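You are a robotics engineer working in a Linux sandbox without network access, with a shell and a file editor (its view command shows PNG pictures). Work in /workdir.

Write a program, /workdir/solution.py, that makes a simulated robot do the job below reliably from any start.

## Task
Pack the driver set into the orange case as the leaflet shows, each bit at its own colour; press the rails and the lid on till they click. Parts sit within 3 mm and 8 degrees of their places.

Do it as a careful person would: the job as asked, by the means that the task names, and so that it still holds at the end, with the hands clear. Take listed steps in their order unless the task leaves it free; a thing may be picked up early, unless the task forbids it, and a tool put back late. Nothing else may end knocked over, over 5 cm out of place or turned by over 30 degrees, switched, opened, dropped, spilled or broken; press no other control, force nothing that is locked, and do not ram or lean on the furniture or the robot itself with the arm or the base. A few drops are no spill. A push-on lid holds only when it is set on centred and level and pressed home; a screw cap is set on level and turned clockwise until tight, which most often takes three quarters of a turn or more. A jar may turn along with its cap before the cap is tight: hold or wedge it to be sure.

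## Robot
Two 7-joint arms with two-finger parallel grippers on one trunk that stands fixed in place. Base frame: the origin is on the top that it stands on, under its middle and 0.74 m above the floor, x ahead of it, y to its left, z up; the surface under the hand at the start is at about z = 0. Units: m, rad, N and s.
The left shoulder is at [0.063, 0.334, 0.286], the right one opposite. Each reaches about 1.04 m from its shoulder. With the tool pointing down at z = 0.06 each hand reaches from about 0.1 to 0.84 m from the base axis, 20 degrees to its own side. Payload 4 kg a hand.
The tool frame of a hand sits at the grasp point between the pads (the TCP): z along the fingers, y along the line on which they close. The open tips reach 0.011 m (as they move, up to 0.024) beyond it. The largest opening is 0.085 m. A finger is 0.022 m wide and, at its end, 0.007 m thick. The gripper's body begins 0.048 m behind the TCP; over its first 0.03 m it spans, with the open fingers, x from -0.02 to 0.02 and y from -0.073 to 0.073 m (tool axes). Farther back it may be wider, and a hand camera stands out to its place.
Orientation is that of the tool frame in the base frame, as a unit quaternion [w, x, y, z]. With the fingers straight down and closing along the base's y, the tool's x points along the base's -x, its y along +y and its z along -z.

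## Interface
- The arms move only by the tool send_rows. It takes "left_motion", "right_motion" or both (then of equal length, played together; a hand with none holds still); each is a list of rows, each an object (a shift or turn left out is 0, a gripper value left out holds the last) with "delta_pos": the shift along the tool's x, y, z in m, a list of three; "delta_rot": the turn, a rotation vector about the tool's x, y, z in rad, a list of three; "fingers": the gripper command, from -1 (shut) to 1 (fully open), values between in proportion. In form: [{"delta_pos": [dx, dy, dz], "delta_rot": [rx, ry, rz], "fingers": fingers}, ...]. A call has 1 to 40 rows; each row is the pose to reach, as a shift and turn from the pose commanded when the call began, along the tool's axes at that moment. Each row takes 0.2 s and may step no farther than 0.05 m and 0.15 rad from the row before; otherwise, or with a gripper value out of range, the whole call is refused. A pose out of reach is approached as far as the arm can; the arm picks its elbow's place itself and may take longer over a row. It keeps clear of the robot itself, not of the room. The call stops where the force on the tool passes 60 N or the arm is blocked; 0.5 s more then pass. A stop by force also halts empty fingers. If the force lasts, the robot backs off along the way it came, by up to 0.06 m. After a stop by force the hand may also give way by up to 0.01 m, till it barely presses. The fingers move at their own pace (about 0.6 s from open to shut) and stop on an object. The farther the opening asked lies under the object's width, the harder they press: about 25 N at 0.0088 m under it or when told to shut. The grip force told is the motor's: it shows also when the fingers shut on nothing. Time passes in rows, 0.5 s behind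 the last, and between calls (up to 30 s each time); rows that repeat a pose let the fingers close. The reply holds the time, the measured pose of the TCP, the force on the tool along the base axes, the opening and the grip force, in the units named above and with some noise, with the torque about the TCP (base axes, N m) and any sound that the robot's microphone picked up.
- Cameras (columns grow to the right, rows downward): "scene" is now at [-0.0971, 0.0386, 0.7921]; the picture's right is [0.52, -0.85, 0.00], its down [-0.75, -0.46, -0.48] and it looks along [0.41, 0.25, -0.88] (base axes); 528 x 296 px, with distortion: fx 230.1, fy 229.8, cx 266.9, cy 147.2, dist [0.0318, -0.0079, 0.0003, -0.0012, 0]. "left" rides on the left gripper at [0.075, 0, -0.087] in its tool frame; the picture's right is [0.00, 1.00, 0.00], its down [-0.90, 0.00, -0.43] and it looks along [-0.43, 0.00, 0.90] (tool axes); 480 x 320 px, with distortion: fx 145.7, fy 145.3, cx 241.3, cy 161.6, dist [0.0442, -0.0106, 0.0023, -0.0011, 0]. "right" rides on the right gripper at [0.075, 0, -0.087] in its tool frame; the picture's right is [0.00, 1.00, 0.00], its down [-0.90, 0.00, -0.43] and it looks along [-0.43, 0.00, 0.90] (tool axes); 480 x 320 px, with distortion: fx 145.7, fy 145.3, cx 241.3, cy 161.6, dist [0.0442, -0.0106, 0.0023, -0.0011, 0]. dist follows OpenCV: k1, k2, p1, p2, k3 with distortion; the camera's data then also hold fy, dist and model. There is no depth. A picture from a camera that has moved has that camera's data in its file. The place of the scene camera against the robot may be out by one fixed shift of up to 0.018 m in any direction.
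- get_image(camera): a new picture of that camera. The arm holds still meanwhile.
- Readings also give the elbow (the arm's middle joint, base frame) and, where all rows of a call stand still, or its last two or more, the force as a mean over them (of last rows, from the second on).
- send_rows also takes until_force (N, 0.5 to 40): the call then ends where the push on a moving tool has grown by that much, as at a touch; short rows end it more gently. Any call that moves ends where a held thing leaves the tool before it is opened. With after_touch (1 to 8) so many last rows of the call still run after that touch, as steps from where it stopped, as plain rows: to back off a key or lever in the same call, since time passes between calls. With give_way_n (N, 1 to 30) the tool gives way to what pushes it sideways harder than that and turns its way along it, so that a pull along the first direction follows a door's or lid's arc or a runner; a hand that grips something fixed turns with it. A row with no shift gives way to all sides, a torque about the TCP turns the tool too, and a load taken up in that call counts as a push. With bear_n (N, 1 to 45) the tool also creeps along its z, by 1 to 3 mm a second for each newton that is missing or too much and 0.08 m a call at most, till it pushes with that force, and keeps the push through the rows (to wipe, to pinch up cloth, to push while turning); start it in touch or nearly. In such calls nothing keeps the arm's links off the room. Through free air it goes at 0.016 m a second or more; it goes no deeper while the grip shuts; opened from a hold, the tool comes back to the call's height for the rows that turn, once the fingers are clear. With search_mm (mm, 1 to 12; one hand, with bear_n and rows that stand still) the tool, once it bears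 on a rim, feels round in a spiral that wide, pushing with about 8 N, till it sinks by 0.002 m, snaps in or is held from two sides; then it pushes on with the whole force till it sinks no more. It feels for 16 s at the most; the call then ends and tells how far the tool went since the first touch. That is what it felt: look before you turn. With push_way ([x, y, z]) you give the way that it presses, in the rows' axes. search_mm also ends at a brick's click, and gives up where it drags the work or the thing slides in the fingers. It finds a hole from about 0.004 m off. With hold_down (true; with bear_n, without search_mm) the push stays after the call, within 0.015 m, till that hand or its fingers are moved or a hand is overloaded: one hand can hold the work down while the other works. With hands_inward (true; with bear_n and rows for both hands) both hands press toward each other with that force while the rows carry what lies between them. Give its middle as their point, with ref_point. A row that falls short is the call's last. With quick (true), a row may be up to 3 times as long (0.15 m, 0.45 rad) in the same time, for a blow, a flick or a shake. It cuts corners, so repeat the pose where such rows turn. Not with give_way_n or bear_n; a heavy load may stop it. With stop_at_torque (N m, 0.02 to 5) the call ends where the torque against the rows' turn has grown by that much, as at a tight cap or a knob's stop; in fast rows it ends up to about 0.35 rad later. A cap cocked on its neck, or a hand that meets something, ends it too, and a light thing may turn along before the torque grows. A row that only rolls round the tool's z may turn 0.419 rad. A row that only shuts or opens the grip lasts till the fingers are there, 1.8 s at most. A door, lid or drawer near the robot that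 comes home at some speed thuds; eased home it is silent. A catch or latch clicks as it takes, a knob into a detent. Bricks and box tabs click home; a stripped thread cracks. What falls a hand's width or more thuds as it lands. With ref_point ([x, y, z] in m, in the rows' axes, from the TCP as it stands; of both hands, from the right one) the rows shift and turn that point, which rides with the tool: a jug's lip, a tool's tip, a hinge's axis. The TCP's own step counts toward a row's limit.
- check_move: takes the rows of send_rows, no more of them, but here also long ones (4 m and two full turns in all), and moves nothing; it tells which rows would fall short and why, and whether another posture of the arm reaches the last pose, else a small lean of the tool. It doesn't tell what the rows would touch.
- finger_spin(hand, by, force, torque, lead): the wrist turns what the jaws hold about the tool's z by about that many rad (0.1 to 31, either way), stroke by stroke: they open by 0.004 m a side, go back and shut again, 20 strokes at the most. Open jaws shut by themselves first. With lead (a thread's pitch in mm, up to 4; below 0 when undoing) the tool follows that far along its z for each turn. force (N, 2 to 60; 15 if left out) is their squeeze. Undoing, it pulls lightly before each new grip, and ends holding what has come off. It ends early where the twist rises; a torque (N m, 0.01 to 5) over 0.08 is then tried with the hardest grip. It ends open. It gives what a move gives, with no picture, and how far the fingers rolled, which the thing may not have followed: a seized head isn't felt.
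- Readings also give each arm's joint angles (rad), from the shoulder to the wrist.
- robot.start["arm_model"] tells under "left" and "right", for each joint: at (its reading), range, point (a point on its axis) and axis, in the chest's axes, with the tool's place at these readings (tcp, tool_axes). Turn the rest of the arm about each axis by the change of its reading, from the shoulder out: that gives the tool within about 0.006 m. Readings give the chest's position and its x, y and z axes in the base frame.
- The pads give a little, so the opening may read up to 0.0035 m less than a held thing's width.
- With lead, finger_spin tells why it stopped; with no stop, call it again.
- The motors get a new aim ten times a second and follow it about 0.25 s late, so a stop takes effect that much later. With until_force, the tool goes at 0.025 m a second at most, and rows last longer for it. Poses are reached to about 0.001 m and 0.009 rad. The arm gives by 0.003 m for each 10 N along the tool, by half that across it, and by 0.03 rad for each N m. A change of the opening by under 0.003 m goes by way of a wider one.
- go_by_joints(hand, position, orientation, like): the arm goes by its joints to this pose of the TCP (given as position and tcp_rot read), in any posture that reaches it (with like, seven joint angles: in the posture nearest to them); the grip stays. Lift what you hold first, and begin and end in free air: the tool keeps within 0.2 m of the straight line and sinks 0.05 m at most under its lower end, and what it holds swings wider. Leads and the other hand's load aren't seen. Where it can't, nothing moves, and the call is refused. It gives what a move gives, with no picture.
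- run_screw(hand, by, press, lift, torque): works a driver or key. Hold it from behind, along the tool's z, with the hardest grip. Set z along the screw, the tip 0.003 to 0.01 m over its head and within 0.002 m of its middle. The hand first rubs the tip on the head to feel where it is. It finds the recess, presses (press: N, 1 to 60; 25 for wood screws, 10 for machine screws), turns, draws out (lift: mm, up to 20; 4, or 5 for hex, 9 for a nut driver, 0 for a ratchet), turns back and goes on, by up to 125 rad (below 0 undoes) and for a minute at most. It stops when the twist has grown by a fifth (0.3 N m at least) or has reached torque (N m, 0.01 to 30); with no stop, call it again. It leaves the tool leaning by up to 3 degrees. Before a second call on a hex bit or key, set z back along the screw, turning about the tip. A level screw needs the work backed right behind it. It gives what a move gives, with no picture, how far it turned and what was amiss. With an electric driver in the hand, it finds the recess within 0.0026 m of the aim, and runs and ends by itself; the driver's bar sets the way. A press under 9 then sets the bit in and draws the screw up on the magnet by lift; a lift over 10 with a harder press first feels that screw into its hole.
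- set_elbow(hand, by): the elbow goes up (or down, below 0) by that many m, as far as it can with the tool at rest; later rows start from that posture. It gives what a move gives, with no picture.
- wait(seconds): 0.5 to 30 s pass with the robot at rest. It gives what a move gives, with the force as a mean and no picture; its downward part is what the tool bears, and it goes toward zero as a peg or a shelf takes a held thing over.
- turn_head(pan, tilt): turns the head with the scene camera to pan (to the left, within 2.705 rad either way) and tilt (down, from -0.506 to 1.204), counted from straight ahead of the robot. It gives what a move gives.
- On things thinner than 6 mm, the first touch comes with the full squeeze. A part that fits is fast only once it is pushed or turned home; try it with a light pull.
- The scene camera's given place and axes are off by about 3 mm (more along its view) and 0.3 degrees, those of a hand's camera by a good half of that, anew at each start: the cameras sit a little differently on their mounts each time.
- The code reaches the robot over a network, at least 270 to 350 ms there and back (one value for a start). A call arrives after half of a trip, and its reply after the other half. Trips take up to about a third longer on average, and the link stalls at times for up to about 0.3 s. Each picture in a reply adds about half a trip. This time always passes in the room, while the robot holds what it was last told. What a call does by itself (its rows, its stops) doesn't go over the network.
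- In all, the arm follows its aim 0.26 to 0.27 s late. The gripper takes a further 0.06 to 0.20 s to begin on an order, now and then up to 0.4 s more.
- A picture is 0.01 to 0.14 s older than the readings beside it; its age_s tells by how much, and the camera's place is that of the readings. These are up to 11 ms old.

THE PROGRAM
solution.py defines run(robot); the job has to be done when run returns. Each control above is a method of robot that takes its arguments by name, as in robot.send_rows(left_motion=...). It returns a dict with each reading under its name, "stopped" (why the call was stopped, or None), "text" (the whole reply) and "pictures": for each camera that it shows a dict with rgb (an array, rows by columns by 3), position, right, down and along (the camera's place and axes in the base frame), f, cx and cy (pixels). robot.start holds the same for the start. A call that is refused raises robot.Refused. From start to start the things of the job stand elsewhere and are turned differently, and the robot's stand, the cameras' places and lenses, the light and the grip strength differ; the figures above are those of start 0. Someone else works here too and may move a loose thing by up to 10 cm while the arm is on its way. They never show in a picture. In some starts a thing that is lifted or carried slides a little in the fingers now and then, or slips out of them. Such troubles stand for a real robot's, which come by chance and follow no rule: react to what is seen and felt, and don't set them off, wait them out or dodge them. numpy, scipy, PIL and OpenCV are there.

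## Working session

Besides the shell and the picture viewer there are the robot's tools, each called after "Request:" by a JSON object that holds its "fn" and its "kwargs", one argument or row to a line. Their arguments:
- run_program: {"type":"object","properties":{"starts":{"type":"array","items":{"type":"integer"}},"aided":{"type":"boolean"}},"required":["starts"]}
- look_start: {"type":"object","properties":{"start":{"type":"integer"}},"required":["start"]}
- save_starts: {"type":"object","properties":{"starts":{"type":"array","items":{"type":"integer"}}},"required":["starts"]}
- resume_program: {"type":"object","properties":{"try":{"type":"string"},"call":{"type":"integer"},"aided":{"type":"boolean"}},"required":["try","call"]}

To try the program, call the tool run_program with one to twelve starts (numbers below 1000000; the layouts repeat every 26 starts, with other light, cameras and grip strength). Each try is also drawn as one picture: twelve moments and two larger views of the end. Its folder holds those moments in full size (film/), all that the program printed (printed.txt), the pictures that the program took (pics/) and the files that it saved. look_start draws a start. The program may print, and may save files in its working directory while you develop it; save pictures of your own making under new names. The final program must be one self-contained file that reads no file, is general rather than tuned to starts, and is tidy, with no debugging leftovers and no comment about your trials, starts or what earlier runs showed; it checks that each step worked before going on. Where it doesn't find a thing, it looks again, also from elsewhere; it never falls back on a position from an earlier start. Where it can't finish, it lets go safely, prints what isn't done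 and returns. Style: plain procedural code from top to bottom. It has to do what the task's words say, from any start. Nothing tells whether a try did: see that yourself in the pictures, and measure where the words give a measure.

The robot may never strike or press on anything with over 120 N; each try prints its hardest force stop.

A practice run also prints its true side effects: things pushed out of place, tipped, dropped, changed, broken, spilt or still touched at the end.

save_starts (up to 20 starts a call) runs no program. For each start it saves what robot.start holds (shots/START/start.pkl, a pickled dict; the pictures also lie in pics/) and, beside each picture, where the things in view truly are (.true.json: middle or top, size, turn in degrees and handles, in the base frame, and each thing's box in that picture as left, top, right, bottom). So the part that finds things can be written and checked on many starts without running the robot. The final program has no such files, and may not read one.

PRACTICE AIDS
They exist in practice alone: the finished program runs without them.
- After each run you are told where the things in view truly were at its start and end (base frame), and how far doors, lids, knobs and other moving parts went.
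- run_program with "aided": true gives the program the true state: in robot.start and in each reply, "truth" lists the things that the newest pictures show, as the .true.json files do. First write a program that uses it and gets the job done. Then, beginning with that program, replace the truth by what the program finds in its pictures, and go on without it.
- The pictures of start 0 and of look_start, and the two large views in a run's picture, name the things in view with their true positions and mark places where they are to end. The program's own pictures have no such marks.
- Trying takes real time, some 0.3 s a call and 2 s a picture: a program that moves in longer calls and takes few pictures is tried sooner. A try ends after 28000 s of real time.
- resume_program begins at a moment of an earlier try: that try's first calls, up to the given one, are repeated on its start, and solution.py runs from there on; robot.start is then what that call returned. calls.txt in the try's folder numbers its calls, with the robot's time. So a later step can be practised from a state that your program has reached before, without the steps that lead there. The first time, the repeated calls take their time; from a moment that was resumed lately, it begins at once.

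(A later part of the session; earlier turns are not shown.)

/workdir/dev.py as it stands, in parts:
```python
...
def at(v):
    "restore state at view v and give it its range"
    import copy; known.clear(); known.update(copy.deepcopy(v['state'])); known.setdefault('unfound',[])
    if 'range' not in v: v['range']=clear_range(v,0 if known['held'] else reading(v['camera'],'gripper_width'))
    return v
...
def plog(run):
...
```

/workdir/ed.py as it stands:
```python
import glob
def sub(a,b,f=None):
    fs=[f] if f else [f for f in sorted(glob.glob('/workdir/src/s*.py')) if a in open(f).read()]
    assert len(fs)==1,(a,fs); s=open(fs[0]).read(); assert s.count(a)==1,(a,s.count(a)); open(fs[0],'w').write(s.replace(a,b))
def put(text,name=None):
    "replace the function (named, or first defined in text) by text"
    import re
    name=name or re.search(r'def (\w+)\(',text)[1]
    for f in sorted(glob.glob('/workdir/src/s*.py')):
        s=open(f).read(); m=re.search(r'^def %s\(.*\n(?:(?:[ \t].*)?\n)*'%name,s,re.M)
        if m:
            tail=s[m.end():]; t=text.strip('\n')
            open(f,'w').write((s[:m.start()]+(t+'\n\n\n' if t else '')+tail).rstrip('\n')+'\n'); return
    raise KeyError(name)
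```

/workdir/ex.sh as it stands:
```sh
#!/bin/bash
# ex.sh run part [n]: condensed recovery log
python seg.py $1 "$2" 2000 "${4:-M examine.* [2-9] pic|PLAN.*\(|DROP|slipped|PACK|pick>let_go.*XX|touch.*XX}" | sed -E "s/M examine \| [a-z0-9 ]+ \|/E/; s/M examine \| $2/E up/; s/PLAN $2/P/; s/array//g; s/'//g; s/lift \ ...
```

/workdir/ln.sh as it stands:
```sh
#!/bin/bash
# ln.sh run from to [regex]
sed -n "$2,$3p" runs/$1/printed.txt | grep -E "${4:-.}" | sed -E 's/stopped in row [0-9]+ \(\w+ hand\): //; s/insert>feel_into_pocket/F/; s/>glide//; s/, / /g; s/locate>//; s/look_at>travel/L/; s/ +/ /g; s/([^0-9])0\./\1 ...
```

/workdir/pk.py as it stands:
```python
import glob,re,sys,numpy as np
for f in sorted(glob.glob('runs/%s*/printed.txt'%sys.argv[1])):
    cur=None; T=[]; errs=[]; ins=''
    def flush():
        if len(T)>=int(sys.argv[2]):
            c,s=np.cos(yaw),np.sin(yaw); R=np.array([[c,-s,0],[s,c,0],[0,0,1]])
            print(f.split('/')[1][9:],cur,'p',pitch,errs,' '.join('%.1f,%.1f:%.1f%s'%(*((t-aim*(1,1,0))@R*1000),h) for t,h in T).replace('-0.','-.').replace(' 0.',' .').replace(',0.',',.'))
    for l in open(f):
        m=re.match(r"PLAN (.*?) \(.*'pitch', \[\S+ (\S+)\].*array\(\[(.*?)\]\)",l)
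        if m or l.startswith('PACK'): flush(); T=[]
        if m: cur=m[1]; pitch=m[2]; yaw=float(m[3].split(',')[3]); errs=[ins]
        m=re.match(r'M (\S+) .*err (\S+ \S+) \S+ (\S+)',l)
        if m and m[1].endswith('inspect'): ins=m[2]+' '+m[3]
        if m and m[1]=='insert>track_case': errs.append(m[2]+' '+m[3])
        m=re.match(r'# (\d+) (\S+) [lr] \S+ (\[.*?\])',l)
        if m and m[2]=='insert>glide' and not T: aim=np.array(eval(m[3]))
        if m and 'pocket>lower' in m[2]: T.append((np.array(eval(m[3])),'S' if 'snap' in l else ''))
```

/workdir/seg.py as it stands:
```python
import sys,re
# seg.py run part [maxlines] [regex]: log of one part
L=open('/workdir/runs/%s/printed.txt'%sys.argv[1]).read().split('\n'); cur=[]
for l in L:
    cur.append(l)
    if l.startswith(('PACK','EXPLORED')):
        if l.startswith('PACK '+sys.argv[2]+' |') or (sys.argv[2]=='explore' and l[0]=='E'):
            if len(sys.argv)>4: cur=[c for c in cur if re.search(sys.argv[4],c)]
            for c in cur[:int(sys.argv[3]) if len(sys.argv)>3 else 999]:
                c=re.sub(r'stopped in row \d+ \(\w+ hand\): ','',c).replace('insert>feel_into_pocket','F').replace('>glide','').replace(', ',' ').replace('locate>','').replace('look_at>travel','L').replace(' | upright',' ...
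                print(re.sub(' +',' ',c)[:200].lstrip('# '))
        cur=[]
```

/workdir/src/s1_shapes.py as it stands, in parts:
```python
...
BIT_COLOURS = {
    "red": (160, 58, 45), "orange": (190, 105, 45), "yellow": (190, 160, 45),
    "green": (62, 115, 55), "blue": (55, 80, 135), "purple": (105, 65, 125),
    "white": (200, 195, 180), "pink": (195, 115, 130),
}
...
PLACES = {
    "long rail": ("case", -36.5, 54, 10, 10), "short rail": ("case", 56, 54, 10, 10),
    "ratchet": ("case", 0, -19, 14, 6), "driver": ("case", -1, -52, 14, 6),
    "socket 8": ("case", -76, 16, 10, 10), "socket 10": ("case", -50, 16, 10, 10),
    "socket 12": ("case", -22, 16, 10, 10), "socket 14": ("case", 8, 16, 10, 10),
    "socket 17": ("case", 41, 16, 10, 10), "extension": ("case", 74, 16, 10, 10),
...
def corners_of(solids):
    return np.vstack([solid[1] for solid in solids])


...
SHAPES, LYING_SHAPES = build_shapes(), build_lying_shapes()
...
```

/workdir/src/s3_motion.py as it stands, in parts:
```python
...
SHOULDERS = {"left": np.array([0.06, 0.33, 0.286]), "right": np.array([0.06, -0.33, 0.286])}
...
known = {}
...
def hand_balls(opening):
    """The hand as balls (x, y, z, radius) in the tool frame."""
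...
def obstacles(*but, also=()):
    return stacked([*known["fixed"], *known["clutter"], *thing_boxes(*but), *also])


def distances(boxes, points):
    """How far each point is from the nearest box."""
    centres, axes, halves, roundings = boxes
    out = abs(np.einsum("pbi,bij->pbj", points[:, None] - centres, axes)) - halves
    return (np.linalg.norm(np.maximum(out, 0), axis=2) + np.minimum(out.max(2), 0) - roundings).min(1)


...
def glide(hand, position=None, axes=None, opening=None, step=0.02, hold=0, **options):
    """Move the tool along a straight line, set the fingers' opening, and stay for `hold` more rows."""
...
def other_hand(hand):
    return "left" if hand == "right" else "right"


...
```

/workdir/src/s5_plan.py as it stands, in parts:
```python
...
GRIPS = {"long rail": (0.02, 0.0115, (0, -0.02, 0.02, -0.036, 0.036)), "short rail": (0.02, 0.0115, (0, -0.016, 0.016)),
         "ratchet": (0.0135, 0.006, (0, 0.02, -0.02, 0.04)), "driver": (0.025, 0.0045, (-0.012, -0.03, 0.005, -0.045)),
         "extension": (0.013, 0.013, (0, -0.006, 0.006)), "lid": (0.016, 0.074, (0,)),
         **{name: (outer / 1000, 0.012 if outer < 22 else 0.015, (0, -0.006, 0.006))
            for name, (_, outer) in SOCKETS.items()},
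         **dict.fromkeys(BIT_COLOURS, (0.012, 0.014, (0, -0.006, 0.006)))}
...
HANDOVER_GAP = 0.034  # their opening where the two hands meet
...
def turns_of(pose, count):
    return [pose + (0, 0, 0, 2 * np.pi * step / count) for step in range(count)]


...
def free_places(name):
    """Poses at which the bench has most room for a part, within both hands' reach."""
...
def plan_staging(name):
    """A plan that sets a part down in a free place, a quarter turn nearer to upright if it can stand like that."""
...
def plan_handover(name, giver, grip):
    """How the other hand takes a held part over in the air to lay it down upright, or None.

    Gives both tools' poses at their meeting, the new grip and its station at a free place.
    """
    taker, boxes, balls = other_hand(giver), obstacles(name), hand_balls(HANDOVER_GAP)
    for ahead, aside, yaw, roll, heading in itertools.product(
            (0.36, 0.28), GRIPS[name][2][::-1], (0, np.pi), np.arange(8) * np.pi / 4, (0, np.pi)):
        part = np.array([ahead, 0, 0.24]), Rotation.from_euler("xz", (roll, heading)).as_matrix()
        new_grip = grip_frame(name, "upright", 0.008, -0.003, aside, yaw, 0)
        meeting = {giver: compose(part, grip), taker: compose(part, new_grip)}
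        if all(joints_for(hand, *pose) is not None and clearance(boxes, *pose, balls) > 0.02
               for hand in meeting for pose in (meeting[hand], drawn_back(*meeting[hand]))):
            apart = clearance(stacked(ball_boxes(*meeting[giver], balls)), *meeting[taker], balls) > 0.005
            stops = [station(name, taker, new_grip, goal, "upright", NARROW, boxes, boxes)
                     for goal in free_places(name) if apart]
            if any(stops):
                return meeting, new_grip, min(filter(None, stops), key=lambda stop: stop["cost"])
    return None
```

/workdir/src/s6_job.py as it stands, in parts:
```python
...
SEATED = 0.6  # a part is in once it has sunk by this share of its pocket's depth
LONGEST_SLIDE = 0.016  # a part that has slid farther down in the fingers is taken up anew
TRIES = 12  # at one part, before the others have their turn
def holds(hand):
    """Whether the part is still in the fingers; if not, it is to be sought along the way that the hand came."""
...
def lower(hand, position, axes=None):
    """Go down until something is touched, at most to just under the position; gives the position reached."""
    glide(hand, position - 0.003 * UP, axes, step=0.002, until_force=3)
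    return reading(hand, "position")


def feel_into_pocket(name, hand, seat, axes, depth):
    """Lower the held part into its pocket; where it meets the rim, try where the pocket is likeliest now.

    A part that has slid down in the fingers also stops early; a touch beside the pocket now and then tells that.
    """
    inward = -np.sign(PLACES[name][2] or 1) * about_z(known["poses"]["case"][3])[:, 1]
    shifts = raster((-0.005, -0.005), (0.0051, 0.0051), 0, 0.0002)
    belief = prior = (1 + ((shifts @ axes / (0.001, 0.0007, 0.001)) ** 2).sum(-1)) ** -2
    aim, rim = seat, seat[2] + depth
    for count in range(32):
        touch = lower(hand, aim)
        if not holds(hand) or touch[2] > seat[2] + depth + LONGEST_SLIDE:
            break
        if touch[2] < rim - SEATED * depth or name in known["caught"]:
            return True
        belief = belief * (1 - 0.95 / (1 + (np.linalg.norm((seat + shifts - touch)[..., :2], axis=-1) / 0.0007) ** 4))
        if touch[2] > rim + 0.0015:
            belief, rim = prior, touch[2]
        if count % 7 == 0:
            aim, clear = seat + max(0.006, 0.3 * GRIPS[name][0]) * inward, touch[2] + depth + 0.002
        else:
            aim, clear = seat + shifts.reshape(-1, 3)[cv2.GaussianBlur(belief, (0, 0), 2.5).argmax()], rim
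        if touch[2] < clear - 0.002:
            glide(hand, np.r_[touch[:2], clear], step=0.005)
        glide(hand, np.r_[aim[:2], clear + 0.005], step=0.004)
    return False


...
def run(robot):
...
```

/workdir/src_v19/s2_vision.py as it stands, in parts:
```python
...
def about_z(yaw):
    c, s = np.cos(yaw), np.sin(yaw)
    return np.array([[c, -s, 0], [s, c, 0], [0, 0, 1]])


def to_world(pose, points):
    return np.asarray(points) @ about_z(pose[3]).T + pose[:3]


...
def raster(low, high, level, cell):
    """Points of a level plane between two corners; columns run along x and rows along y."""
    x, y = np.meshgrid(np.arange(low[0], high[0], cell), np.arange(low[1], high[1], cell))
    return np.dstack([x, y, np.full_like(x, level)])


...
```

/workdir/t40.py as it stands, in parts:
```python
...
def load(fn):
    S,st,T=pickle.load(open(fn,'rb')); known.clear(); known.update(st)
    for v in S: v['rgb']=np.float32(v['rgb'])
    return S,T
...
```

Request:
{"fn": "run_program", "kwargs": {
  "starts": [105,108,110,111,117,119],
  "aided": true
}}

```text
start 105: the program ran to its end; ended at 1799 s after 741 calls; force stops 0; side effects: none; picture: runs/021_start105/film.png
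truly, at the start (base frame, m): orange driver case middle [0.33, 0.184, 0.01], turned -95.0 degrees; red collar bit middle [0.454, -0.181, 0.033], turned -99.0 degrees; orange collar bit middle [0.465, -0.104, 0.033], turned -99.0 degrees; yellow collar bit middle [0.446, -0.232, 0.033], turned -99.0 degrees; green collar bit middle [0.473, -0.052, 0.033], turned -99.0 degrees; blue collar bit middle [0.461, -0.129, 0.033], turned -99.0 degrees; purple collar bit middle [0.45, -0.207, 0.033], turned -99.0 degrees; white collar bit middle [0.469, -0.078, 0.033], turned -99.0 degrees; pink collar bit middle [0.458, -0.155, 0.033], turned -99.0 degrees; eight millimetre socket middle [0.524, -0.003, 0.014], turned -162.0 degrees; ten millimetre socket middle [0.388, -0.201, 0.014], turned 67.0 degrees; twelve millimetre socket middle [0.48, 0.152, 0.014], turned -29.0 degrees; fourteen millimetre socket middle [0.214, -0.225, 0.014], turned -71.0 degrees; seventeen millimetre socket middle [0.213, -0.11, 0.014], turned 1.0 degrees; extension bar middle [0.259, -0.113, 0.027], turned -77.0 degrees; ratchet middle [0.189, 0.017, 0.012], turned 143.0 degrees
truly, at the end (base frame, m): orange driver case middle [0.33, 0.184, 0.01], turned -95.0 degrees; red collar bit middle [0.39, 0.255, 0.045], turned 170.0 degrees; orange collar bit middle [0.389, 0.236, 0.045], turned -95.0 degrees; yellow collar bit middle [0.387, 0.216, 0.045], turned -95.0 degrees; green collar bit middle [0.385, 0.196, 0.045], turned -95.0 degrees; blue collar bit middle [0.383, 0.176, 0.045], turned -95.0 degrees; purple collar bit middle [0.381, 0.143, 0.045], turned -95.0 degrees; white collar bit middle [0.378, 0.124, 0.045], turned -95.0 degrees; pink collar bit middle [0.378, 0.104, 0.045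], turned -93.0 degrees; eight millimetre socket middle [0.353, 0.259, 0.024], turned -149.0 degrees; ten millimetre socket middle [0.35, 0.232, 0.024], turned 111.0 degrees; twelve millimetre socket middle [0.348, 0.205, 0.024], turned -20.0 degrees; fourteen millimetre socket middle [0.346, 0.174, 0.024], turned 10.0 degrees; seventeen millimetre socket middle [0.343, 0.142, 0.024], turned 72.0 degrees; ratchet middle [0.312, 0.186, 0.026], turned -95.0 degrees; teal bit driver middle [0.279, 0.191, 0.025], turned -95.0 degrees

start 108: the program ran to its end; ended at 3123 s after 1106 calls; force stops 0; side effects: none; picture: runs/021_start108/film.png
truly, at the start (base frame, m): orange driver case middle [0.306, -0.002, 0.01], turned -85.0 degrees; red collar bit middle [0.402, -0.276, 0.033], turned -96.0 degrees; orange collar bit middle [0.41, -0.199, 0.033], turned -96.0 degrees; yellow collar bit middle [0.397, -0.328, 0.033], turned -96.0 degrees; green collar bit middle [0.415, -0.147, 0.033], turned -96.0 degrees; blue collar bit middle [0.407, -0.224, 0.033], turned -96.0 degrees; purple collar bit middle [0.399, -0.302, 0.033], turned -96.0 degrees; white collar bit middle [0.413, -0.173, 0.033], turned -96.0 degrees; pink collar bit middle [0.405, -0.25, 0.033], turned -96.0 degrees; eight millimetre socket middle [0.489, -0.287, 0.014], turned -141.0 degrees; ten millimetre socket middle [0.286, -0.165, 0.014], turned -111.0 degrees; twelve millimetre socket middle [0.437, 0.017, 0.014], turned -46.0 degrees; fourteen millimetre socket middle [0.186, -0.237, 0.014], turned -175.0 degrees; seventeen millimetre socket middle [0.386, -0.448, 0.014], turned 31.0 degrees; extension bar middle [0.234, -0.239, 0.027], turned -100.0 degrees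; ratchet middle [0.122, 0.107, 0.012], turned 7.0 degrees
truly, at the end (base frame, m): orange driver case middle [0.306, -0.002, 0.01], turned -85.0 degrees; purple collar bit middle [0.363, -0.033, 0.045], turned -84.0 degrees; white collar bit middle [0.365, -0.053, 0.045], turned -99.0 degrees; pink collar bit middle [0.367, -0.073, 0.045], turned -99.0 degrees; twelve millimetre socket middle [0.32, 0.022, 0.024], turned 7.0 degrees; fourteen millimetre socket middle [0.323, -0.008, 0.024], turned 147.0 degrees; seventeen millimetre socket middle [0.326, -0.042, 0.024], turned 35.0 degrees; extension bar middle [0.329, -0.074, 0.037], turned -65.0 degrees; ratchet middle [0.519, 0.423, 0.011], turned 30.0 degrees; teal bit driver middle [0.255, -0.005, 0.025], turned -85.0 degrees; long bit rail middle [0.357, 0.039, 0.021], turned -85.0 degrees; short bit rail middle [0.365, -0.053, 0.021], turned -85.0 degrees; clear case lid middle [0.363, 0.22, 0.046], turned -87.0 degrees; burnt lamp module middle [0.24, -0.664, 0.012], turned -90.0 degrees; long torch body middle [0.32, -0.784, 0.066], turned -90.0 degrees; torch head middle [0.29, -0.584, 0.028], turned -90.0 degrees

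start 110: the program ran to its end; ended at 1974 s after 803 calls; force stops 0; side effects: none; picture: runs/021_start110/film.png
truly, at the start (base frame, m): orange driver case middle [0.375, 0.167, 0.01], turned -88.0 degrees; red collar bit middle [0.425, -0.148, 0.033], turned -89.0 degrees; orange collar bit middle [0.424, -0.07, 0.033], turned -89.0 degrees; yellow collar bit middle [0.427, -0.2, 0.033], turned -89.0 degrees; green collar bit middle [0.422, -0.018, 0.033], turned -89.0 degrees; blue collar bit middle [0.424, -0.096, 0.033], turned -89.0 degrees; purple collar bit middle [0.426, -0.174, 0.033], turned -89.0 degrees; white collar bit middle [0.423, -0.044, 0.033], turned -89.0 degrees; pink collar bit middle [0.425, -0.122, 0.033], turned -89.0 degrees; eight millimetre socket middle [0.348, -0.194, 0.014], turned -144.0 degrees; ten millimetre socket middle [0.287, -0.109, 0.014], turned 144.0 degrees; twelve millimetre socket middle [0.112, 0.039, 0.014], turned 25.0 degrees; fourteen millimetre socket middle [0.267, -0.012, 0.014], turned 0.0 degrees; seventeen millimetre socket middle [0.422, 0.032, 0.014], turned -117.0 degrees; extension bar middle [0.284, -0.155, 0.027], turned -59.0 degrees; ratchet middle [0.089, -0.152, 0.012], turned -168.0 degrees
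truly, at the end (base frame, m): orange driver case middle [0.375, 0.167, 0.01], turned -88.0 degrees; red collar bit middle [0.427, 0.244, 0.045], turned -88.0 degrees; orange collar bit middle [0.427, 0.224, 0.045], turned -89.0 degrees; yellow collar bit middle [0.428, 0.205, 0.045], turned -89.0 degrees; green collar bit middle [0.428, 0.184, 0.045], turned -90.0 degrees; blue collar bit middle [0.428, 0.164, 0.045], turned -89.0 degrees; purple collar bit middle [0.43, 0.132, 0.045], turned -89.0 degrees; white collar bit middle [0.43, 0.112, 0.045], turned -89.0 degrees; pink collar bit middle [0.431, 0.092, 0.045], turned -89.0 degrees; twelve millimetre socket middle [0.391, 0.189, 0.024], turned -146.0 degrees; fourteen millimetre socket middle [0.391, 0.159, 0.024], turned 21.0 degrees; seventeen millimetre socket middle [0.393, 0.126, 0.024], turned -120.0 degrees; extension bar middle [0.394, 0.093, 0.037], turned -87.0 degrees; ratchet middle [0.355, 0.166, 0.026], turned -88.0 degrees; teal bit driver middle [0.323, 0.167, 0.025], turned -88.0 degrees; long bit rail middle [0.428, 0.204, 0.021], turned -88.0 degrees

start 111: the program ran to its end; ended at 2093 s after 819 calls; force stops 0; side effects: none; picture: runs/021_start111/film.png
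truly, at the start (base frame, m): orange driver case middle [0.364, 0.249, 0.01], turned -78.0 degrees; red collar bit middle [0.475, -0.034, 0.033], turned -90.0 degrees; orange collar bit middle [0.475, 0.044, 0.033], turned -90.0 degrees; yellow collar bit middle [0.475, -0.086, 0.033], turned -90.0 degrees; green collar bit middle [0.475, 0.096, 0.033], turned -90.0 degrees; blue collar bit middle [0.475, 0.018, 0.033], turned -90.0 degrees; purple collar bit middle [0.475, -0.06, 0.033], turned -90.0 degrees; white collar bit middle [0.475, 0.07, 0.033], turned -90.0 degrees; pink collar bit middle [0.475, -0.008, 0.033], turned -90.0 degrees; ten millimetre socket middle [0.62, -0.108, 0.014], turned -1.0 degrees; twelve millimetre socket middle [0.205, -0.051, 0.014], turned -46.0 degrees; fourteen millimetre socket middle [0.323, -0.124, 0.014], turned -45.0 degrees; seventeen millimetre socket middle [0.12, 0.09, 0.014], turned -168.0 degrees; extension bar middle [0.35, 0.02, 0.027], turned -108.0 degrees; ratchet middle [0.587, -0.009, 0.012], turned -112.0 degrees; teal bit driver middle [0.094, 0.143, 0.011], turned 174.0 degrees
truly, at the end (base frame, m): orange driver case middle [0.364, 0.249, 0.01], turned -78.0 degrees; red collar bit middle [0.399, 0.335, 0.045], turned -78.0 degrees; orange collar bit middle [0.404, 0.316, 0.045], turned -78.0 degrees; yellow collar bit middle [0.408, 0.296, 0.045], turned -75.0 degrees; green collar bit middle [0.413, 0.277, 0.045], turned -81.0 degrees; blue collar bit middle [0.417, 0.257, 0.045], turned -78.0 degrees; purple collar bit middle [0.424, 0.226, 0.045], turned -92.0 degrees; white collar bit middle [0.428, 0.207, 0.045], turned -93.0 degrees; pink collar bit middle [0.432, 0.187, 0.045], turned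 -93.0 degrees; twelve millimetre socket middle [0.375, 0.274, 0.024], turned -34.0 degrees; fourteen millimetre socket middle [0.381, 0.245, 0.024], turned 1.0 degrees; seventeen millimetre socket middle [0.388, 0.213, 0.024], turned 102.0 degrees; extension bar middle [0.395, 0.181, 0.037], turned -11.0 degrees; ratchet middle [0.345, 0.245, 0.026], turned -78.0 degrees; teal bit driver middle [0.312, 0.241, 0.025], turned -78.0 degrees; long bit rail middle [0.409, 0.296, 0.021], turned -78.0 degrees

start 117: the program ran to its end; ended at 1858 s after 741 calls; force stops 0; side effects: none; picture: runs/021_start117/film.png
truly, at the start (base frame, m): orange driver case middle [0.365, 0.145, 0.01], turned -89.0 degrees; red collar bit middle [0.506, -0.155, 0.033], turned -79.0 degrees; orange collar bit middle [0.491, -0.079, 0.033], turned -79.0 degrees; yellow collar bit middle [0.515, -0.206, 0.033], turned -79.0 degrees; green collar bit middle [0.481, -0.027, 0.033], turned -79.0 degrees; blue collar bit middle [0.496, -0.104, 0.033], turned -79.0 degrees; purple collar bit middle [0.511, -0.181, 0.033], turned -79.0 degrees; white collar bit middle [0.486, -0.053, 0.033], turned -79.0 degrees; pink collar bit middle [0.501, -0.13, 0.033], turned -79.0 degrees; eight millimetre socket middle [0.303, -0.306, 0.014], turned 52.0 degrees; ten millimetre socket middle [0.355, -0.074, 0.014], turned 88.0 degrees; twelve millimetre socket middle [0.44, -0.309, 0.014], turned -46.0 degrees; fourteen millimetre socket middle [0.271, -0.175, 0.014], turned -78.0 degrees; seventeen millimetre socket middle [0.145, -0.015, 0.014], turned 144.0 degrees; extension bar middle [0.307, -0.222, 0.027], turned -118.0 degrees; ratchet middle [0.412, -0.086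, 0.012], turned -105.0 degrees
truly, at the end (base frame, m): orange driver case middle [0.365, 0.145, 0.01], turned -89.0 degrees; red collar bit middle [0.417, 0.222, 0.045], turned -88.0 degrees; orange collar bit middle [0.418, 0.202, 0.045], turned -88.0 degrees; yellow collar bit middle [0.419, 0.182, 0.045], turned -88.0 degrees; green collar bit middle [0.419, 0.162, 0.045], turned -61.0 degrees; blue collar bit middle [0.419, 0.142, 0.045], turned -88.0 degrees; purple collar bit middle [0.42, 0.11, 0.045], turned -73.0 degrees; white collar bit middle [0.42, 0.091, 0.045], turned -74.0 degrees; pink collar bit middle [0.421, 0.07, 0.045], turned -74.0 degrees; ten millimetre socket middle [0.381, 0.196, 0.024], turned 125.0 degrees; twelve millimetre socket middle [0.38, 0.168, 0.024], turned 1.0 degrees; fourteen millimetre socket middle [0.382, 0.137, 0.024], turned -55.0 degrees; seventeen millimetre socket middle [0.382, 0.104, 0.024], turned 174.0 degrees; extension bar middle [0.383, 0.071, 0.037], turned -9.0 degrees; ratchet middle [0.346, 0.145, 0.026], turned -89.0 degrees; teal bit driver middle [0.313, 0.147, 0.025], turned -89.0 degrees

start 119: the program ran to its end; ended at 1787 s after 755 calls; force stops 0; side effects: none; picture: runs/021_start119/film.png
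truly, at the start (base frame, m): orange driver case middle [0.319, 0.232, 0.01], turned -82.0 degrees; red collar bit middle [0.388, -0.109, 0.033], turned -87.0 degrees; orange collar bit middle [0.384, -0.031, 0.033], turned -87.0 degrees; yellow collar bit middle [0.391, -0.161, 0.033], turned -87.0 degrees; green collar bit middle [0.382, 0.021, 0.033], turned -87.0 degrees; blue collar bit middle [0.386, -0.057, 0.033], turned -87.0 degrees; purple collar bit middle [0.39, -0.135, 0.033], turned -87.0 degrees; white collar bit middle [0.383, -0.005, 0.033], turned -87.0 degrees; pink collar bit middle [0.387, -0.083, 0.033], turned -87.0 degrees; eight millimetre socket middle [0.23, -0.087, 0.014], turned 13.0 degrees; ten millimetre socket middle [0.183, -0.017, 0.014], turned -38.0 degrees; twelve millimetre socket middle [0.554, -0.113, 0.014], turned -31.0 degrees; fourteen millimetre socket middle [0.371, -0.237, 0.014], turned -79.0 degrees; seventeen millimetre socket middle [0.1, 0.186, 0.014], turned 88.0 degrees; ratchet middle [0.324, -0.03, 0.012], turned -89.0 degrees; teal bit driver middle [0.241, 0.033, 0.011], turned -82.0 degrees
truly, at the end (base frame, m): orange driver case middle [0.319, 0.232, 0.01], turned -81.0 degrees; red collar bit middle [0.361, 0.316, 0.045], turned -82.0 degrees; orange collar bit middle [0.364, 0.295, 0.045], turned -82.0 degrees; yellow collar bit middle [0.366, 0.276, 0.045], turned -17.0 degrees; green collar bit middle [0.369, 0.256, 0.045], turned -81.0 degrees; blue collar bit middle [0.372, 0.236, 0.045], turned -82.0 degrees; purple collar bit middle [0.378, 0.205, 0.045], turned -45.0 degrees; white collar bit middle [0.381, 0.184, 0.045], turned -51.0 degrees; pink collar bit middle [0.384, 0.165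, 0.045], turned -36.0 degrees; eight millimetre socket middle [0.323, 0.31, 0.024], turned 42.0 degrees; ten millimetre socket middle [0.327, 0.285, 0.024], turned -29.0 degrees; twelve millimetre socket middle [0.331, 0.257, 0.024], turned 21.0 degrees; fourteen millimetre socket middle [0.336, 0.227, 0.024], turned -29.0 degrees; seventeen millimetre socket middle [0.341, 0.194, 0.024], turned 39.0 degrees; ratchet middle [0.3, 0.23, 0.026], turned -81.0 degrees; teal bit driver middle [0.267, 0.227, 0.025], turned -82.0 degrees
```

```bash
cd /workdir && ./sm.sh 021; for s in 105 108 110 111 117 119; do echo -n "$s: "; grep -E "M examine \| ratchet.* [2-9] pic|^DROP" runs/021_start$s/printed.txt | sed -E 's/M examine \| ratchet \| (.*) [0-9] pic.*margin (\S+).*tilt (.*)/\1 \2 t\3;/; s/ share.*/;/' | tr '\n' ' '; echo; done
```

```text
start105 off {} | long rail pecks3 plans3 STOP@118,thud,SLIP,SLIP | ratchet pecks8 plans2 | driver plans2 | socket 10 pecks3 | extension pecks4 | red plans4 SLIP,refused,refused,refused,refused | yellow pecks3 | pink pecks3 | The set is packed and the lid is on. | real 1399 cpu 128 MB 374
start108 off {} | long rail plans2 SLIP | driver plans13 | socket 8 pecks3 | socket 10 pecks3 | socket 12 plans3 SLIP | socket 17 plans2 SLIP | extension pecks3 plans2 | red plans2 SLIP | orange pecks3 | green plans2 SLIP | Not done: ratchet, lid. | real 2243 cpu 336 MB 374
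start110 off {} | long rail plans4 SLIP,SLIP,SLIP | socket 10 pecks3 | socket 12 plans4 SLIP,refused,refused | socket 17 plans4 SLIP,SLIP,SLIP | extension plans2 | yellow pecks3 | lid pecks3 | The set is packed and the lid is on. | real 1499 cpu 133 MB 374
start111 off {} | long rail plans3 SLIP,SLIP | ratchet plans2 | socket 8 plans2 | socket 10 plans4 SLIP | socket 14 pecks3 | socket 17 plans2 SLIP | extension plans4 SLIP | yellow pecks5 | green plans2 SLIP | lid plans2 SLIP | The set is packed and the lid is on. | real 1564 cpu 138 MB 374
start117 off {} | long rail plans4 SLIP,SLIP | ratchet plans2 refused | socket 8 plans3 SLIP | extension pecks8 plans4 SLIP | red pecks3 | white pecks3 | lid pecks3 | The set is packed and the lid is on. | real 1436 cpu 129 MB 374
start119 off {} | long rail pecks7 plans4 SLIP,SLIP,SLIP | socket 17 pecks18 | extension pecks3 | orange pecks6 | yellow pecks5 plans3 SLIP,refused,refused | green pecks3 | blue plans2 SLIP | purple pecks5 plans2 SLIP | The set is packed and the lid is on. | real 1413 cpu 137 MB 374
105: DROP ratchet face left 0.31 t90; DROP long rail; face left 0.28 t90; upright 0.41 t0; DROP red; 
108: DROP ratchet face left 0.30 t90; face left 0.25 t90; face left 0.30 t90; face left 0.30 t90; face left 0.31 t90; face left 0.30 t90; face left 0.31 t90; face left 0.30 t90; face left 0.30 t90; face left 0.31 t90; face left 0.30 t90; face left 0.30 t90; face left 0.30 t90; DROP socket 12; DROP socket 17; DROP red; DROP green; face left 0.28 t90; face left 0.30 t90; face left 0.32 t90; face left 0.31 t90; face left 0.30 t90; face left 0.31 t90; face left 0.31 t90; face left 0.31 t90; face left 0.31 t90; face left 0.30 t90; face left 0.31 t90; face left 0.31 t90; 
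110: DROP ratchet upright 0.41 t0; DROP ratchet upright 0.41 t0; DROP ratchet upright 0.41 t0; DROP socket 12; DROP socket 17; 
111: DROP ratchet upright 0.40 t0; DROP ratchet face down 0.36 t176; face down 0.36 t176; upright 0.38 t0; DROP socket 10; DROP socket 17; DROP extension; DROP green; 
117: DROP ratchet upright 0.42 t0; DROP ratchet face down 0.39 t176; face down 0.40 t176; upright 0.39 t0; DROP socket 8; DROP extension; 
119: DROP ratchet upright 0.42 t0; DROP ratchet upright 0.38 t0; DROP ratchet upright 0.40 t0; DROP yellow; DROP blue; DROP purple; 
```

```bash
cd /workdir && W=150 ./ln.sh 021_start108 100 520 'PLAN ratchet.*\(|pick>glide|M pick.*ratchet|hand_over|slipped|REFUSED' | awk '/PLAN ratchet/{n++} n==2||n==3' | grep -v "^[0-9]* pick . .* .03" | head -24; echo; grep -h REFUSED runs/021*/printed.txt | cut -c1-250; W=200 ./ln.sh 021_start105 100 220 '^# 11[5-9] '
```

```text
PLAN ratchet ('left' 'pitch' [.0 .0] 'cost' [.0 .0] 'lift' [.04 .04] ([.5309 .4078 . .6966]) ([.52 .42 . .5236]) 'face left' 'face left')
207 pick l 641.8 [.5311 .4072 .0659] [.8 .0 .4] .0281 
M pick>still_there | ratchet | face left pic 62 score .90 shift .4 err 2.5 -3.5 5.0 .4 tilt 90
209 pick l 645.1 [.5314 .4072 .0251] [-.5 -.1 -.8] .0281 
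210 pick l 646.6 [.5315 .4072 .0254] [.9 .4 .0] .0161 
211 pick l 648.6 [.5308 .407 .0671] [.1 .7 -1.9] .0161 
PLAN ratchet ('left' 'pitch' [.0 .0] 'cost' [.0 .0] 'lift' [.04 .04] ([.5199 .4189 . .5284]) ([.52 .42 . .5236]) 'face left' 'face left')
227 pick l 709.2 [.5203 .419 .066] [-.2 .3 -.1] .0281 
M pick>still_there | ratchet | face left pic 68 score .89 shift .4 err 1.6 -2.9 5.0 -.0 tilt 90
229 pick l 712.5 [.5213 .4184 .0249] [-.1 -.2 -.5] .0281 
230 pick l 713.8 [.5213 .4183 .0251] [.1 -1.1 -.2] .0158 
231 pick l 715.8 [.5205 .4175 .0675] [.5 -.2 -1.0] .0158 

# carry>travel REFUSED go_by_joints it found no way there; nothing moved [ 0.32  -0.198  0.18 ]
# carry>travel REFUSED go_by_joints it found no way there; nothing moved [ 0.32  -0.198  0.18 ]
# carry>travel REFUSED go_by_joints it found no way there; nothing moved [ 0.351 -0.019  0.068]
# carry>travel REFUSED go_by_joints it found no way there; nothing moved [ 0.351 -0.019  0.108]
# carry>travel REFUSED go_by_joints it found no way there; nothing moved [ 0.52  -0.259  0.107]
# carry>travel REFUSED go_by_joints it found no way there; nothing moved [ 0.52  -0.259  0.107]
# hand_over>travel REFUSED go_by_joints it found no way there; nothing moved [ 0.361 -0.005  0.24 ]
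# carry>travel REFUSED go_by_joints it found no way there; nothing moved [ 0.48  -0.082  0.108]
# carry>travel REFUSED go_by_joints it found no way there; nothing moved [ 0.48  -0.082  0.108]
115 pick l 339.3 [.1883 .0167 .0889] [-.1 .5 -1.1] .0131 
116 carry>travel l 341.3 [.36 -.0002 .0892] [.0 -.2 -1.7] .0131 
117 glide l 342.7 [.3608 -.0002 .1308] [-.5 .4 -.8] .0131 
118 glide l 347.0 [.3641 .0051 .1035] [.2 -.5 -.3] .0131 the left upper arm leant on something up to 53 N | hardest press of base trunk or arm so far: 49 N | stops so far: 1 | the arm was blocked (upp
119 glide l 348.4 [.3629 .004 .1041] [-.1 -.7 -.1] .0297 the left upper arm leant on something up to 14 N | heard: thud | hardest press of base trunk or arm so far: 49 N | stops so far: 1
```

```bash
cd /workdir && python seg.py 021_start117 ratchet 30 'PLAN ratchet.*\(|hand_over|slipped|set_down>lower|M ex.*[2-9] pic' | cut -c1-140; python pk.py 021 7 | cut -c1-420
```

```text
M examine | ratchet | face down 5 pic 73 margin .40 [ .4257 -.1983 . 3.2252] err -.3 -.3 4.5 tilt 176
PLAN ratchet ('right' 'pitch' [.0 .0] 'cost' [.0 .0] 'lift' [.08 .04] array([ .4257 -.1983 . 3.2252]) array([ .4 -.2 . 3.1416]) 'face down' 
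261 hand_over l 735.5 [.0602 .6803 .3198] [-.8 .5 .0] .0339 
262 hand_over>travel r 737.0 [.4248 -.198 .1446] [.1 .1 -.6] .0132 
263 hand_over>travel r 741.3 [.3037 -.1601 .1169] [-.2 .9 -.6] .0132 
264 hand_over>travel r 745.7 [.2422 -.0881 .1488] [.3 .4 -1.7] .0132 
hand_over>travel REFUSED go_by_joints it found no way there; nothing moved [ .361 -.005 .24 ]
265 hand_over>travel r 755.4 [.3613 -.0053 .2804] [-.8 -.8 -.3] .0132 
266 hand_over>travel r 756.8 [.3614 -.0052 .2397] [-.4 .2 .1] .0132 
267 hand_over l 76.5 [.3226 .373 .2187] [-.2 -.1 .4] .0339 
268 hand_over l 764.0 [.3205 .0965 .2403] [-.4 .3 .1] .0336 
269 hand_over l 767.9 [.319 .0256 .2405] [-.3 .7 -.3] .0336 
270 hand_over l 769.4 [.3192 .0259 .2403] [-.5 .1 -.2] .0149 
271 hand_over r 77.9 [.3612 -.0049 .2401] [-.4 -.1 -.9] .0342 
272 hand_over r 773.4 [.3668 -.075 .2408] [-.3 .7 -.5] .0342 
273 hand_over>park r 776.9 [.3525 -.3799 .2365] [1.4 .3 -.9] .0342 
274 hand_over>park r 78.2 [.0599 -.6802 .3201] [.2 -.6 .2] .0342 
279 set_down>lower l 799.4 [.4401 -.2008 .0256] [-.2 -.5 1.1] .0149 touch
M examine | ratchet 5 pic 79 margin .39 [ .4004 -.2006 . .0012] err .5 .4 .0 tilt 0
PLAN ratchet ('left' 'pitch' [-.0 -.0] 'cost' [.0 .0] 'lift' [.04 .04] array([ .4004 -.2006 . .0012]) array([.3458 .1447 .014 4.7334]) 'upri
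105 ratchet p -0.0 ['0.2 0.3 -0.1', '0.3 -0.2 0.3'] 0.1,.3:49.1 -.3,6.6:50.1 -.8,.3:48.1 .2,.1:48.9 1.1,.6:49.8 1.2,1.9:49.7 -.1,.7:49.1 -1.1,.3:44.3
117 extension p -0.0 ['-0.0 0.0 0.0', '0.5 0.7 -0.2'] -.0,-.4:56.0 .9,5.7:56.9 -.1,-.2:55.9 .6,-.4:56.6 .0,.0:56.0 1.5,-.6:56.9 1.5,-.0:56.8 -1.2,-.4:46.8
119 long rail p -0.0 ['0.5 -0.5 -0.7', '-0.3 0.4 0.5'] -.1,.7:54.3 -.5,-5.5:55.4 .2,-.1:54.0 -.4,-.5:54.4 -.9,.0:54.9 -2.1,.3:55.3 .7,.6:46.5
119 socket 17 p -0.0 ['-0.3 0.0 -0.0', '-0.3 0.7 0.5'] -.8,-.3:59.4 .9,6.8:60.5 -1.2,-.4:59.1 .4,.2:60.0 .3,-.9:60.1 1.0,-.1:60.3 -.1,-.3:60.0 1.1,-1.3:60.2 -.2,6.2:60.3 -1.0,-1.0:59.4 2.3,.2:60.1 -1.2,-.9:59.4 -.2,-1.5:60.1 -.7,1.2:60.3 1.4,.3:60.3 .1,6.3:60.4 2.2,-1.6:60.2 -1.9,-.4:50.2
```

```bash
cd /workdir && export OMP_NUM_THREADS=1 && cat > t50.py <<'E'
import subprocess,re,numpy as np,collections
D=collections.defaultdict(list)
for r in ('017','018','019','021'):
    for l in subprocess.run(['python','pk.py',r,'3'],capture_output=True,text=True).stdout.split('\n'):
        m=re.match(r'\S+ (.*) p (\S+) \[.*\] (.*)',l)
        if not m: continue
        T=np.array([[float(x) for x in re.split('[,:]',t.rstrip('S'))] for t in m[3].split()])
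        if T[-1,2]>T[:-1,2].min()-3 or np.ptp(T[:-1,2])>3: continue
        rim=T[:-1,2].max(); n=m[1].split()[-1] if 'rail' in m[1] else 'socket' if 'socket' in m[1] else m[1] if m[1] in('lid','ratchet','driver','extension') else 'bit'
        for t in T[:-1]: D[n].append((np.hypot(*(t-T[-1])[:2]),rim-t[2]))
for n,v in D.items():
    v=np.array(v); print(n,' '.join('%.1f:%.1f±%.1f(%d)'%(a,*(lambda s:(s.mean(),s.std(),len(s)))(v[(v[:,0]>=a)&(v[:,0]<b),1])) for a,b in ((0,.5),(.5,1),(1,1.5),(1.5,2),(2,2.5),(2.5,3.5),(3.5,9)) if ((v[:,0]>=a)&(v[:,0]<b)).any()))
E
python t50.py; cat > t51.py <<'E'
from dev import *
V=plog('021_start108'); at(V[62])
class R: start=pickle.load(open('shots/0/start.pkl','rb'))
known['robot']=R
print(np.array(free_places('ratchet'))[::12]); print(plan_handover('ratchet',*plan_staging('ratchet')[:2]))
print({n:p[:2].round(2).tolist() for n,p in known['poses'].items() if n not in BIT_COLOURS}, [b[0] for b in known['fixed'][7:]],[b[0] for b in known['clutter']])
E
python t51.py
```

```text
ratchet 0.0:2.0±0.0(1) 0.5:1.4±0.3(5) 1.0:1.2±0.4(6) 2.0:0.3±0.0(1) 2.5:0.4±0.0(1) 3.5:0.0±0.0(5)
bit 0.0:1.1±0.5(7) 0.5:1.3±0.4(14) 1.0:0.4±0.6(13) 1.5:0.2±0.2(8) 2.0:0.1±0.1(2) 2.5:0.0±0.0(2) 3.5:0.0±0.1(24)
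extension 0.0:1.4±0.0(1) 0.5:1.2±0.3(10) 1.0:0.6±0.5(10) 1.5:0.1±0.2(7) 2.0:0.1±0.0(3) 2.5:0.1±0.1(5) 3.5:0.1±0.1(14)
rail 0.0:1.2±0.4(4) 0.5:1.3±0.4(12) 1.0:0.7±0.2(7) 1.5:0.8±0.2(3) 2.0:0.4±0.1(4) 2.5:0.2±0.1(2) 3.5:0.0±0.0(11)
socket 0.0:1.1±0.1(4) 0.5:1.1±0.5(7) 1.0:0.8±0.4(8) 1.5:0.3±0.3(4) 2.0:0.3±0.2(6) 2.5:0.2±0.1(6) 3.5:0.1±0.1(16)
[[0.34 0.44 0.   0.  ]
 [0.52 0.42 0.   0.  ]
 [0.24 0.44 0.   0.  ]
 [0.44 0.48 0.   0.  ]]
None
{'case': [0.31, -0.0], 'lid': [0.36, 0.22], 'long rail': [0.36, 0.04], 'short rail': [0.36, -0.05], 'driver': [0.16, -0.13], 'block': [0.4, -0.24], 'socket 14': [0.19, -0.24], 'socket 12': [0.44, 0.02], 'socket 17': [0.39, -0.45], 'socket 8': [0.49, -0.29], 'socket 10': [0.29, -0.17], 'extension': [0.23, -0.24], 'ratchet': [0.53, 0.41]} [array([1.19, 0.  , 0.5 ]), array([ 0.62, -0.79,  0.09]), array([ 0.63, -0.01,  0.09])] [array([ 0.29, -0.59,  0.04])]
```

```bash
cd /workdir && export OMP_NUM_THREADS=1 && python - <<'E'
from ed import *
put('''
def likeliest_pocket(seat, axes, touches):
    """Where the pocket is, given these touches on its rim: the nearer they were, the deeper into its bevel."""
    shifts = raster((-0.005, -0.005), (0.0051, 0.0051), 0, 0.0002)
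    belief = (1 + ((shifts @ axes / (0.001, 0.0007, 0.001)) ** 2).sum(-1)) ** -2
    top = max(touch[2] for touch in touches)
    for touch in touches:
        gap = np.linalg.norm((seat + shifts - touch)[..., :2], axis=-1)
        surprise = (min(top - touch[2], BEVEL) - np.clip(0.0021 - gap, 0, BEVEL)) / 0.0004
        belief *= (1 - 0.95 / (1 + (gap / 0.0006) ** 4)) * (0.1 + np.exp(-surprise ** 2 / 2))
    return seat + shifts.reshape(-1, 3)[cv2.GaussianBlur(belief, (0, 0), 2.5).argmax()]


def feel_into_pocket(name, hand, seat, axes, depth):
    """Lower the held part into its pocket; where it meets the rim, try where the pocket is likeliest now.

    A part that has slid down in the fingers also stops early; a touch beside the pocket now and then tells that.
    """
    inward = -np.sign(PLACES[name][2] or 1) * about_z(known["poses"]["case"][3])[:, 1]
    aim, rim, touches = seat, seat[2] + depth, []
    for _ in range(32):
        touch = lower(hand, aim)
        if not holds(hand) or touch[2] > seat[2] + depth + LONGEST_SLIDE:
            break
        if touch[2] < rim - SEATED * depth or name in known["caught"]:
            return True
        if touch[2] > rim + 0.0018:
            rim, touches = touch[2], []
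        touches.append(touch)
        if len(touches) % 8 == 1:
            aim, clear = seat + max(0.006, 0.3 * GRIPS[name][0]) * inward, touch[2] + depth + 0.002
        else:
            aim, clear = likeliest_pocket(seat, axes, touches), rim
        if touch[2] < clear - 0.002:
            glide(hand, np.r_[touch[:2], clear], step=0.005)
        glide(hand, np.r_[aim[:2], clear + 0.005], step=0.004)
    return False
''',name='feel_into_pocket')
sub('LONGEST_SLIDE = ','BEVEL = 0.0014  # how far a part sinks beside a pocket that it only just misses\nLONGEST_SLIDE = ')
put('''
def free_places(name, hand=None):
    """Poses at which the middle of the bench has most room for a part; with a hand, only those well within its reach."""
    spots = raster((0.24, -0.3), (0.52, 0.5), 0.01, 0.02).reshape(-1, 3)
    if hand:
        spots = spots[np.linalg.norm((spots - SHOULDERS[hand])[:, :2], axis=1) < 0.62]
    size = np.linalg.norm(corners_of(SHAPES[name])[:, :2], axis=1).max()
    room = np.minimum(distances(obstacles(name), spots), size + 0.06)
    merit = room - 0.03 * np.linalg.norm(spots - (0.35, 0, 0), axis=1)
    places = []
    while len(places) < 48 and merit.max() > 0:
        spot = spots[merit.argmax()]
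        places += turns_of(np.r_[spot[:2], 0, 0], 12)
        merit[np.linalg.norm(spots - spot, axis=1) < 0.1] = 0
    return places
''')
sub('for goal in free_places(name) if apart]','for goal in places if apart]')
sub('''    taker, boxes, balls = other_hand(giver), obstacles(name), hand_balls(HANDOVER_GAP)
''','''    taker, boxes, balls = other_hand(giver), obstacles(name), hand_balls(HANDOVER_GAP)
    places = free_places(name, taker)
''')
E
python t51.py | head -5 | cut -c1-100; python - <<'E'
exec(open('t51.py').read().split('print')[0]); h=plan_handover('ratchet',*plan_staging('ratchet')[:2]); print(h[2]['pose'],h[2]['cost'],np.array(free_places('ratchet','right'))[::12])
E
sed -n '/^def station/,/^def plan_move/p' src/s5_plan.py | head -20
```

```text
[[0.34 0.44 0.   0.  ]
 [0.52 0.42 0.   0.  ]
 [0.24 0.44 0.   0.  ]
 [0.44 0.48 0.   0.  ]]
({'left': (array([0.36, 0.02, 0.25]), array([[-1.  ,  0.  , -0.05],
[ 0.3  -0.3   0.    0.52] 0.0 [[ 0.3  -0.3   0.    0.  ]
 [ 0.24  0.16  0.    0.  ]
 [ 0.42  0.08  0.    0.  ]
 [ 0.34 -0.18  0.    0.  ]]
def station(name, hand, grip, pose, rest, spare, beside, boxes):
    """How the hand holds a part at that pose, clear of what is beside it, and hovers above it; None if it cannot."""
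    position, axes = compose(part_frame(name, pose, rest), grip)
    joints = joints_for(hand, position, axes) if axes[2, 2] < -0.5 else None
    if joints is None:
        return None
    opening = width_in(name, grip) + spare
    balls = hand_balls(opening)
    room, loaded, hovers = clearance(beside, position, axes, balls), np.vstack([balls, load_balls(name, grip)]), []
    for lift in (0.04, 0.06, 0.08, 0.1):
        hover = position + lift * UP
        if room < 0 or joints_for(hand, hover, axes) is None or clearance(beside, hover, axes, balls) < 0:
            break
        hovers.append((min(clearance(boxes, hover, axes, loaded), 0.024) - 0.05 * lift, lift))
    if not hovers:
        return None
    room = min(room, max(hovers)[0], forearm_room(hand, joints, boxes) - 0.005)
    if room < 0:
        return None
    failures = sum(hand == arm and np.linalg.norm(position - point) < 0.03 and np.trace(axes.T @ frame) > 2.8
```

```bash
cd /workdir && export OMP_NUM_THREADS=1 && python - <<'E'
from ed import *
put('''
def free_places(name, hand=None):
    """Poses at which the middle of the bench has most room for a part; with a hand, only those well within its reach."""
    spots = raster((0.24, -0.3), (0.52, 0.5), 0.01, 0.02).reshape(-1, 3)
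    if hand:
        spots = spots[np.linalg.norm((spots - SHOULDERS[hand])[:, :2], axis=1) < 0.62]
    boxes, points = obstacles(name), filling(name)
    room = np.minimum(distances(boxes, spots), np.linalg.norm(points[:, :2], axis=1).max() + 0.06)
    merit = room - 0.03 * np.linalg.norm(spots - (0.35, 0, 0), axis=1)
    places = []
    while len(places) < 48 and merit.max() > 0:
        spot = spots[merit.argmax()]
        places += [pose for pose in turns_of(np.r_[spot[:2], 0, 0], 12)
                   if distances(boxes, to_world(pose, points)).min() > 0.015]
        merit[np.linalg.norm(spots - spot, axis=1) < 0.1] = 0
    return places
''')
put('''
def filling(name):
    """Points that fill the box round a part."""
    corners = corners_of(SHAPES[name])
    lines = [np.linspace(low, high, 2 + int((high - low) / 0.03)) for low, high in zip(corners.min(0), corners.max(0))]
    return np.array(list(itertools.product(*lines)))


def load_balls(name, grip):
    """A held part as balls in the tool frame."""
    points = (filling(name) - grip[0]) @ grip[1]
    return np.c_[points, np.zeros(len(points))]
''',name='load_balls')
E
python - <<'E'
exec(open('t51.py').read().split('print')[0]); h=plan_handover('ratchet',*plan_staging('ratchet')[:2]); print(h[2]['pose'],h[2]['cost'],len(free_places('ratchet','right')))
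E
cat t39.py | head -30; ./ex.sh 021_start105 red 12; ./ex.sh 021_start110 "socket 17" 14
```

```text
[ 0.3  -0.3   0.    0.52] 0.0 16
from dev import *
import pickle
class R: start=pickle.load(open('shots/0/start.pkl','rb')) if glob.glob('shots/0/start.pkl') else pickle.load(open(glob.glob('shots/*/start.pkl')[0],'rb'))
def show(r): return r and (r[0],'grip',r[1][0]*1000,'pitch',[round(float(np.arcsin(-s['axes'][2,0])),2) for s in r[2:]],'cost',[round(float(s['cost']),2) for s in r[2:]],r[2]['position']*1000,r[2]['opening'],r[3]['pose'],r[3]['rest'])
if __name__=='__main__':
  for run,k,n in (('017_start12',90,'socket 10'),('017_start11',201,'socket 17')):
    V=plog(run); at(V[k]); known['robot']=R; t=time.time(); print(n,known['poses'].get(n),known['rests'][n],show(plan_staging(n)),time.time()-t)
  # hover views: is the foot hidden?
  for run in ('017_start5',):
    V=plog(run); out=[]
    for v in V:
        if v['stack']=='pick':
            at(v); p=reading(v['camera'],'position'); n=min((n for n in known['poses'] if n in PLACES and n not in known['packed']),key=lambda n:np.hypot(*(known['poses'][n][:2]-p[:2]))); out.append((n,bool(project(v,known['poses'][n][:3])[1])))
    print([n for n,s in out if not s])
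P (left pitch [-.0 -.0] cost [.28 .0]  ([ .4536 -.1811 .008 1.425 ]) ([.3905 .256 .02 7.7682]) upright upright)
DROP red share .71 at [.4089 .1275 .1269]
The red has slipped out of the fingers.
E tipped 5 pic 121 margin .33 [.4006 .0538 . 5.8851] err -1.4 .8 -.0 tilt 90
P (right pitch [.6 -.97] cost [1.92 1.94]  ([.4006 .0538 . 5.8851]) ([.34 . . 5.236]) tipped upright)
E tipped 5 pic 127 margin .34 [.3313 .0156 . 5.2379] err -.7 .6 -.0 tilt 90
P (right pitch [.6 -.97] cost [1.37 1.94]  ([.3313 .0156 . 5.2379]) ([.34 . . 5.236]) tipped upright)
E up 5 pic 133 margin .33 [ .3399 -.0001 . . ] err -.1 -.1 .0 tilt 0
P (left pitch [-.0 -.0] cost [.0 .0]  ([ .3399 -.0001 . .7854]) ([.3905 .256 .02 7.7682]) upright upright)
PACK red | True .5 -.4 .0 yaw 0 tilt 0 clicks 2 t 1476.1 call 589
P (right pitch [-.0 -.0] cost [.0 .0]  ([.4214 .0315 . 1.2824]) ([.3919 .1262 .01 7.8826]) upright upright)
The socket 17 has slipped out of the fingers.
E up 5 pic 132 margin .36 [ .4211 .0316 . -.0266] err .1 -.4 -.5 tilt 0
P (right pitch [-.0 -.0] cost [.0 .0]  ([.4211 .0316 . 1.806 ]) ([.3919 .1262 .01 7.8826]) upright upright)
The socket 17 has slipped out of the fingers.
E up 5 pic 138 margin .33 [.4308 .034 . . ] err -.2 .0 -.5 tilt 0
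P (right pitch [-.0 -.0] cost [.0 .0]  ([.4308 .034 . 1.0472]) ([.3919 .1262 .01 7.8826]) upright upright)
DROP socket 17 share .00 at [.4306 .0335 .0785]
The socket 17 has slipped out of the fingers.
E up 5 pic 144 margin .34 [.4302 .0332 . . ] err .2 .2 -.5 tilt 0
P (right pitch [-.0 -.0] cost [.0 .0]  ([.4302 .0332 . 4.9742]) ([.3919 .1262 .01 4.741 ]) upright upright)
PACK socket 17 | True .6 .6 .0 yaw 0 tilt 0 clicks 2 t 1576.2 call 610
```

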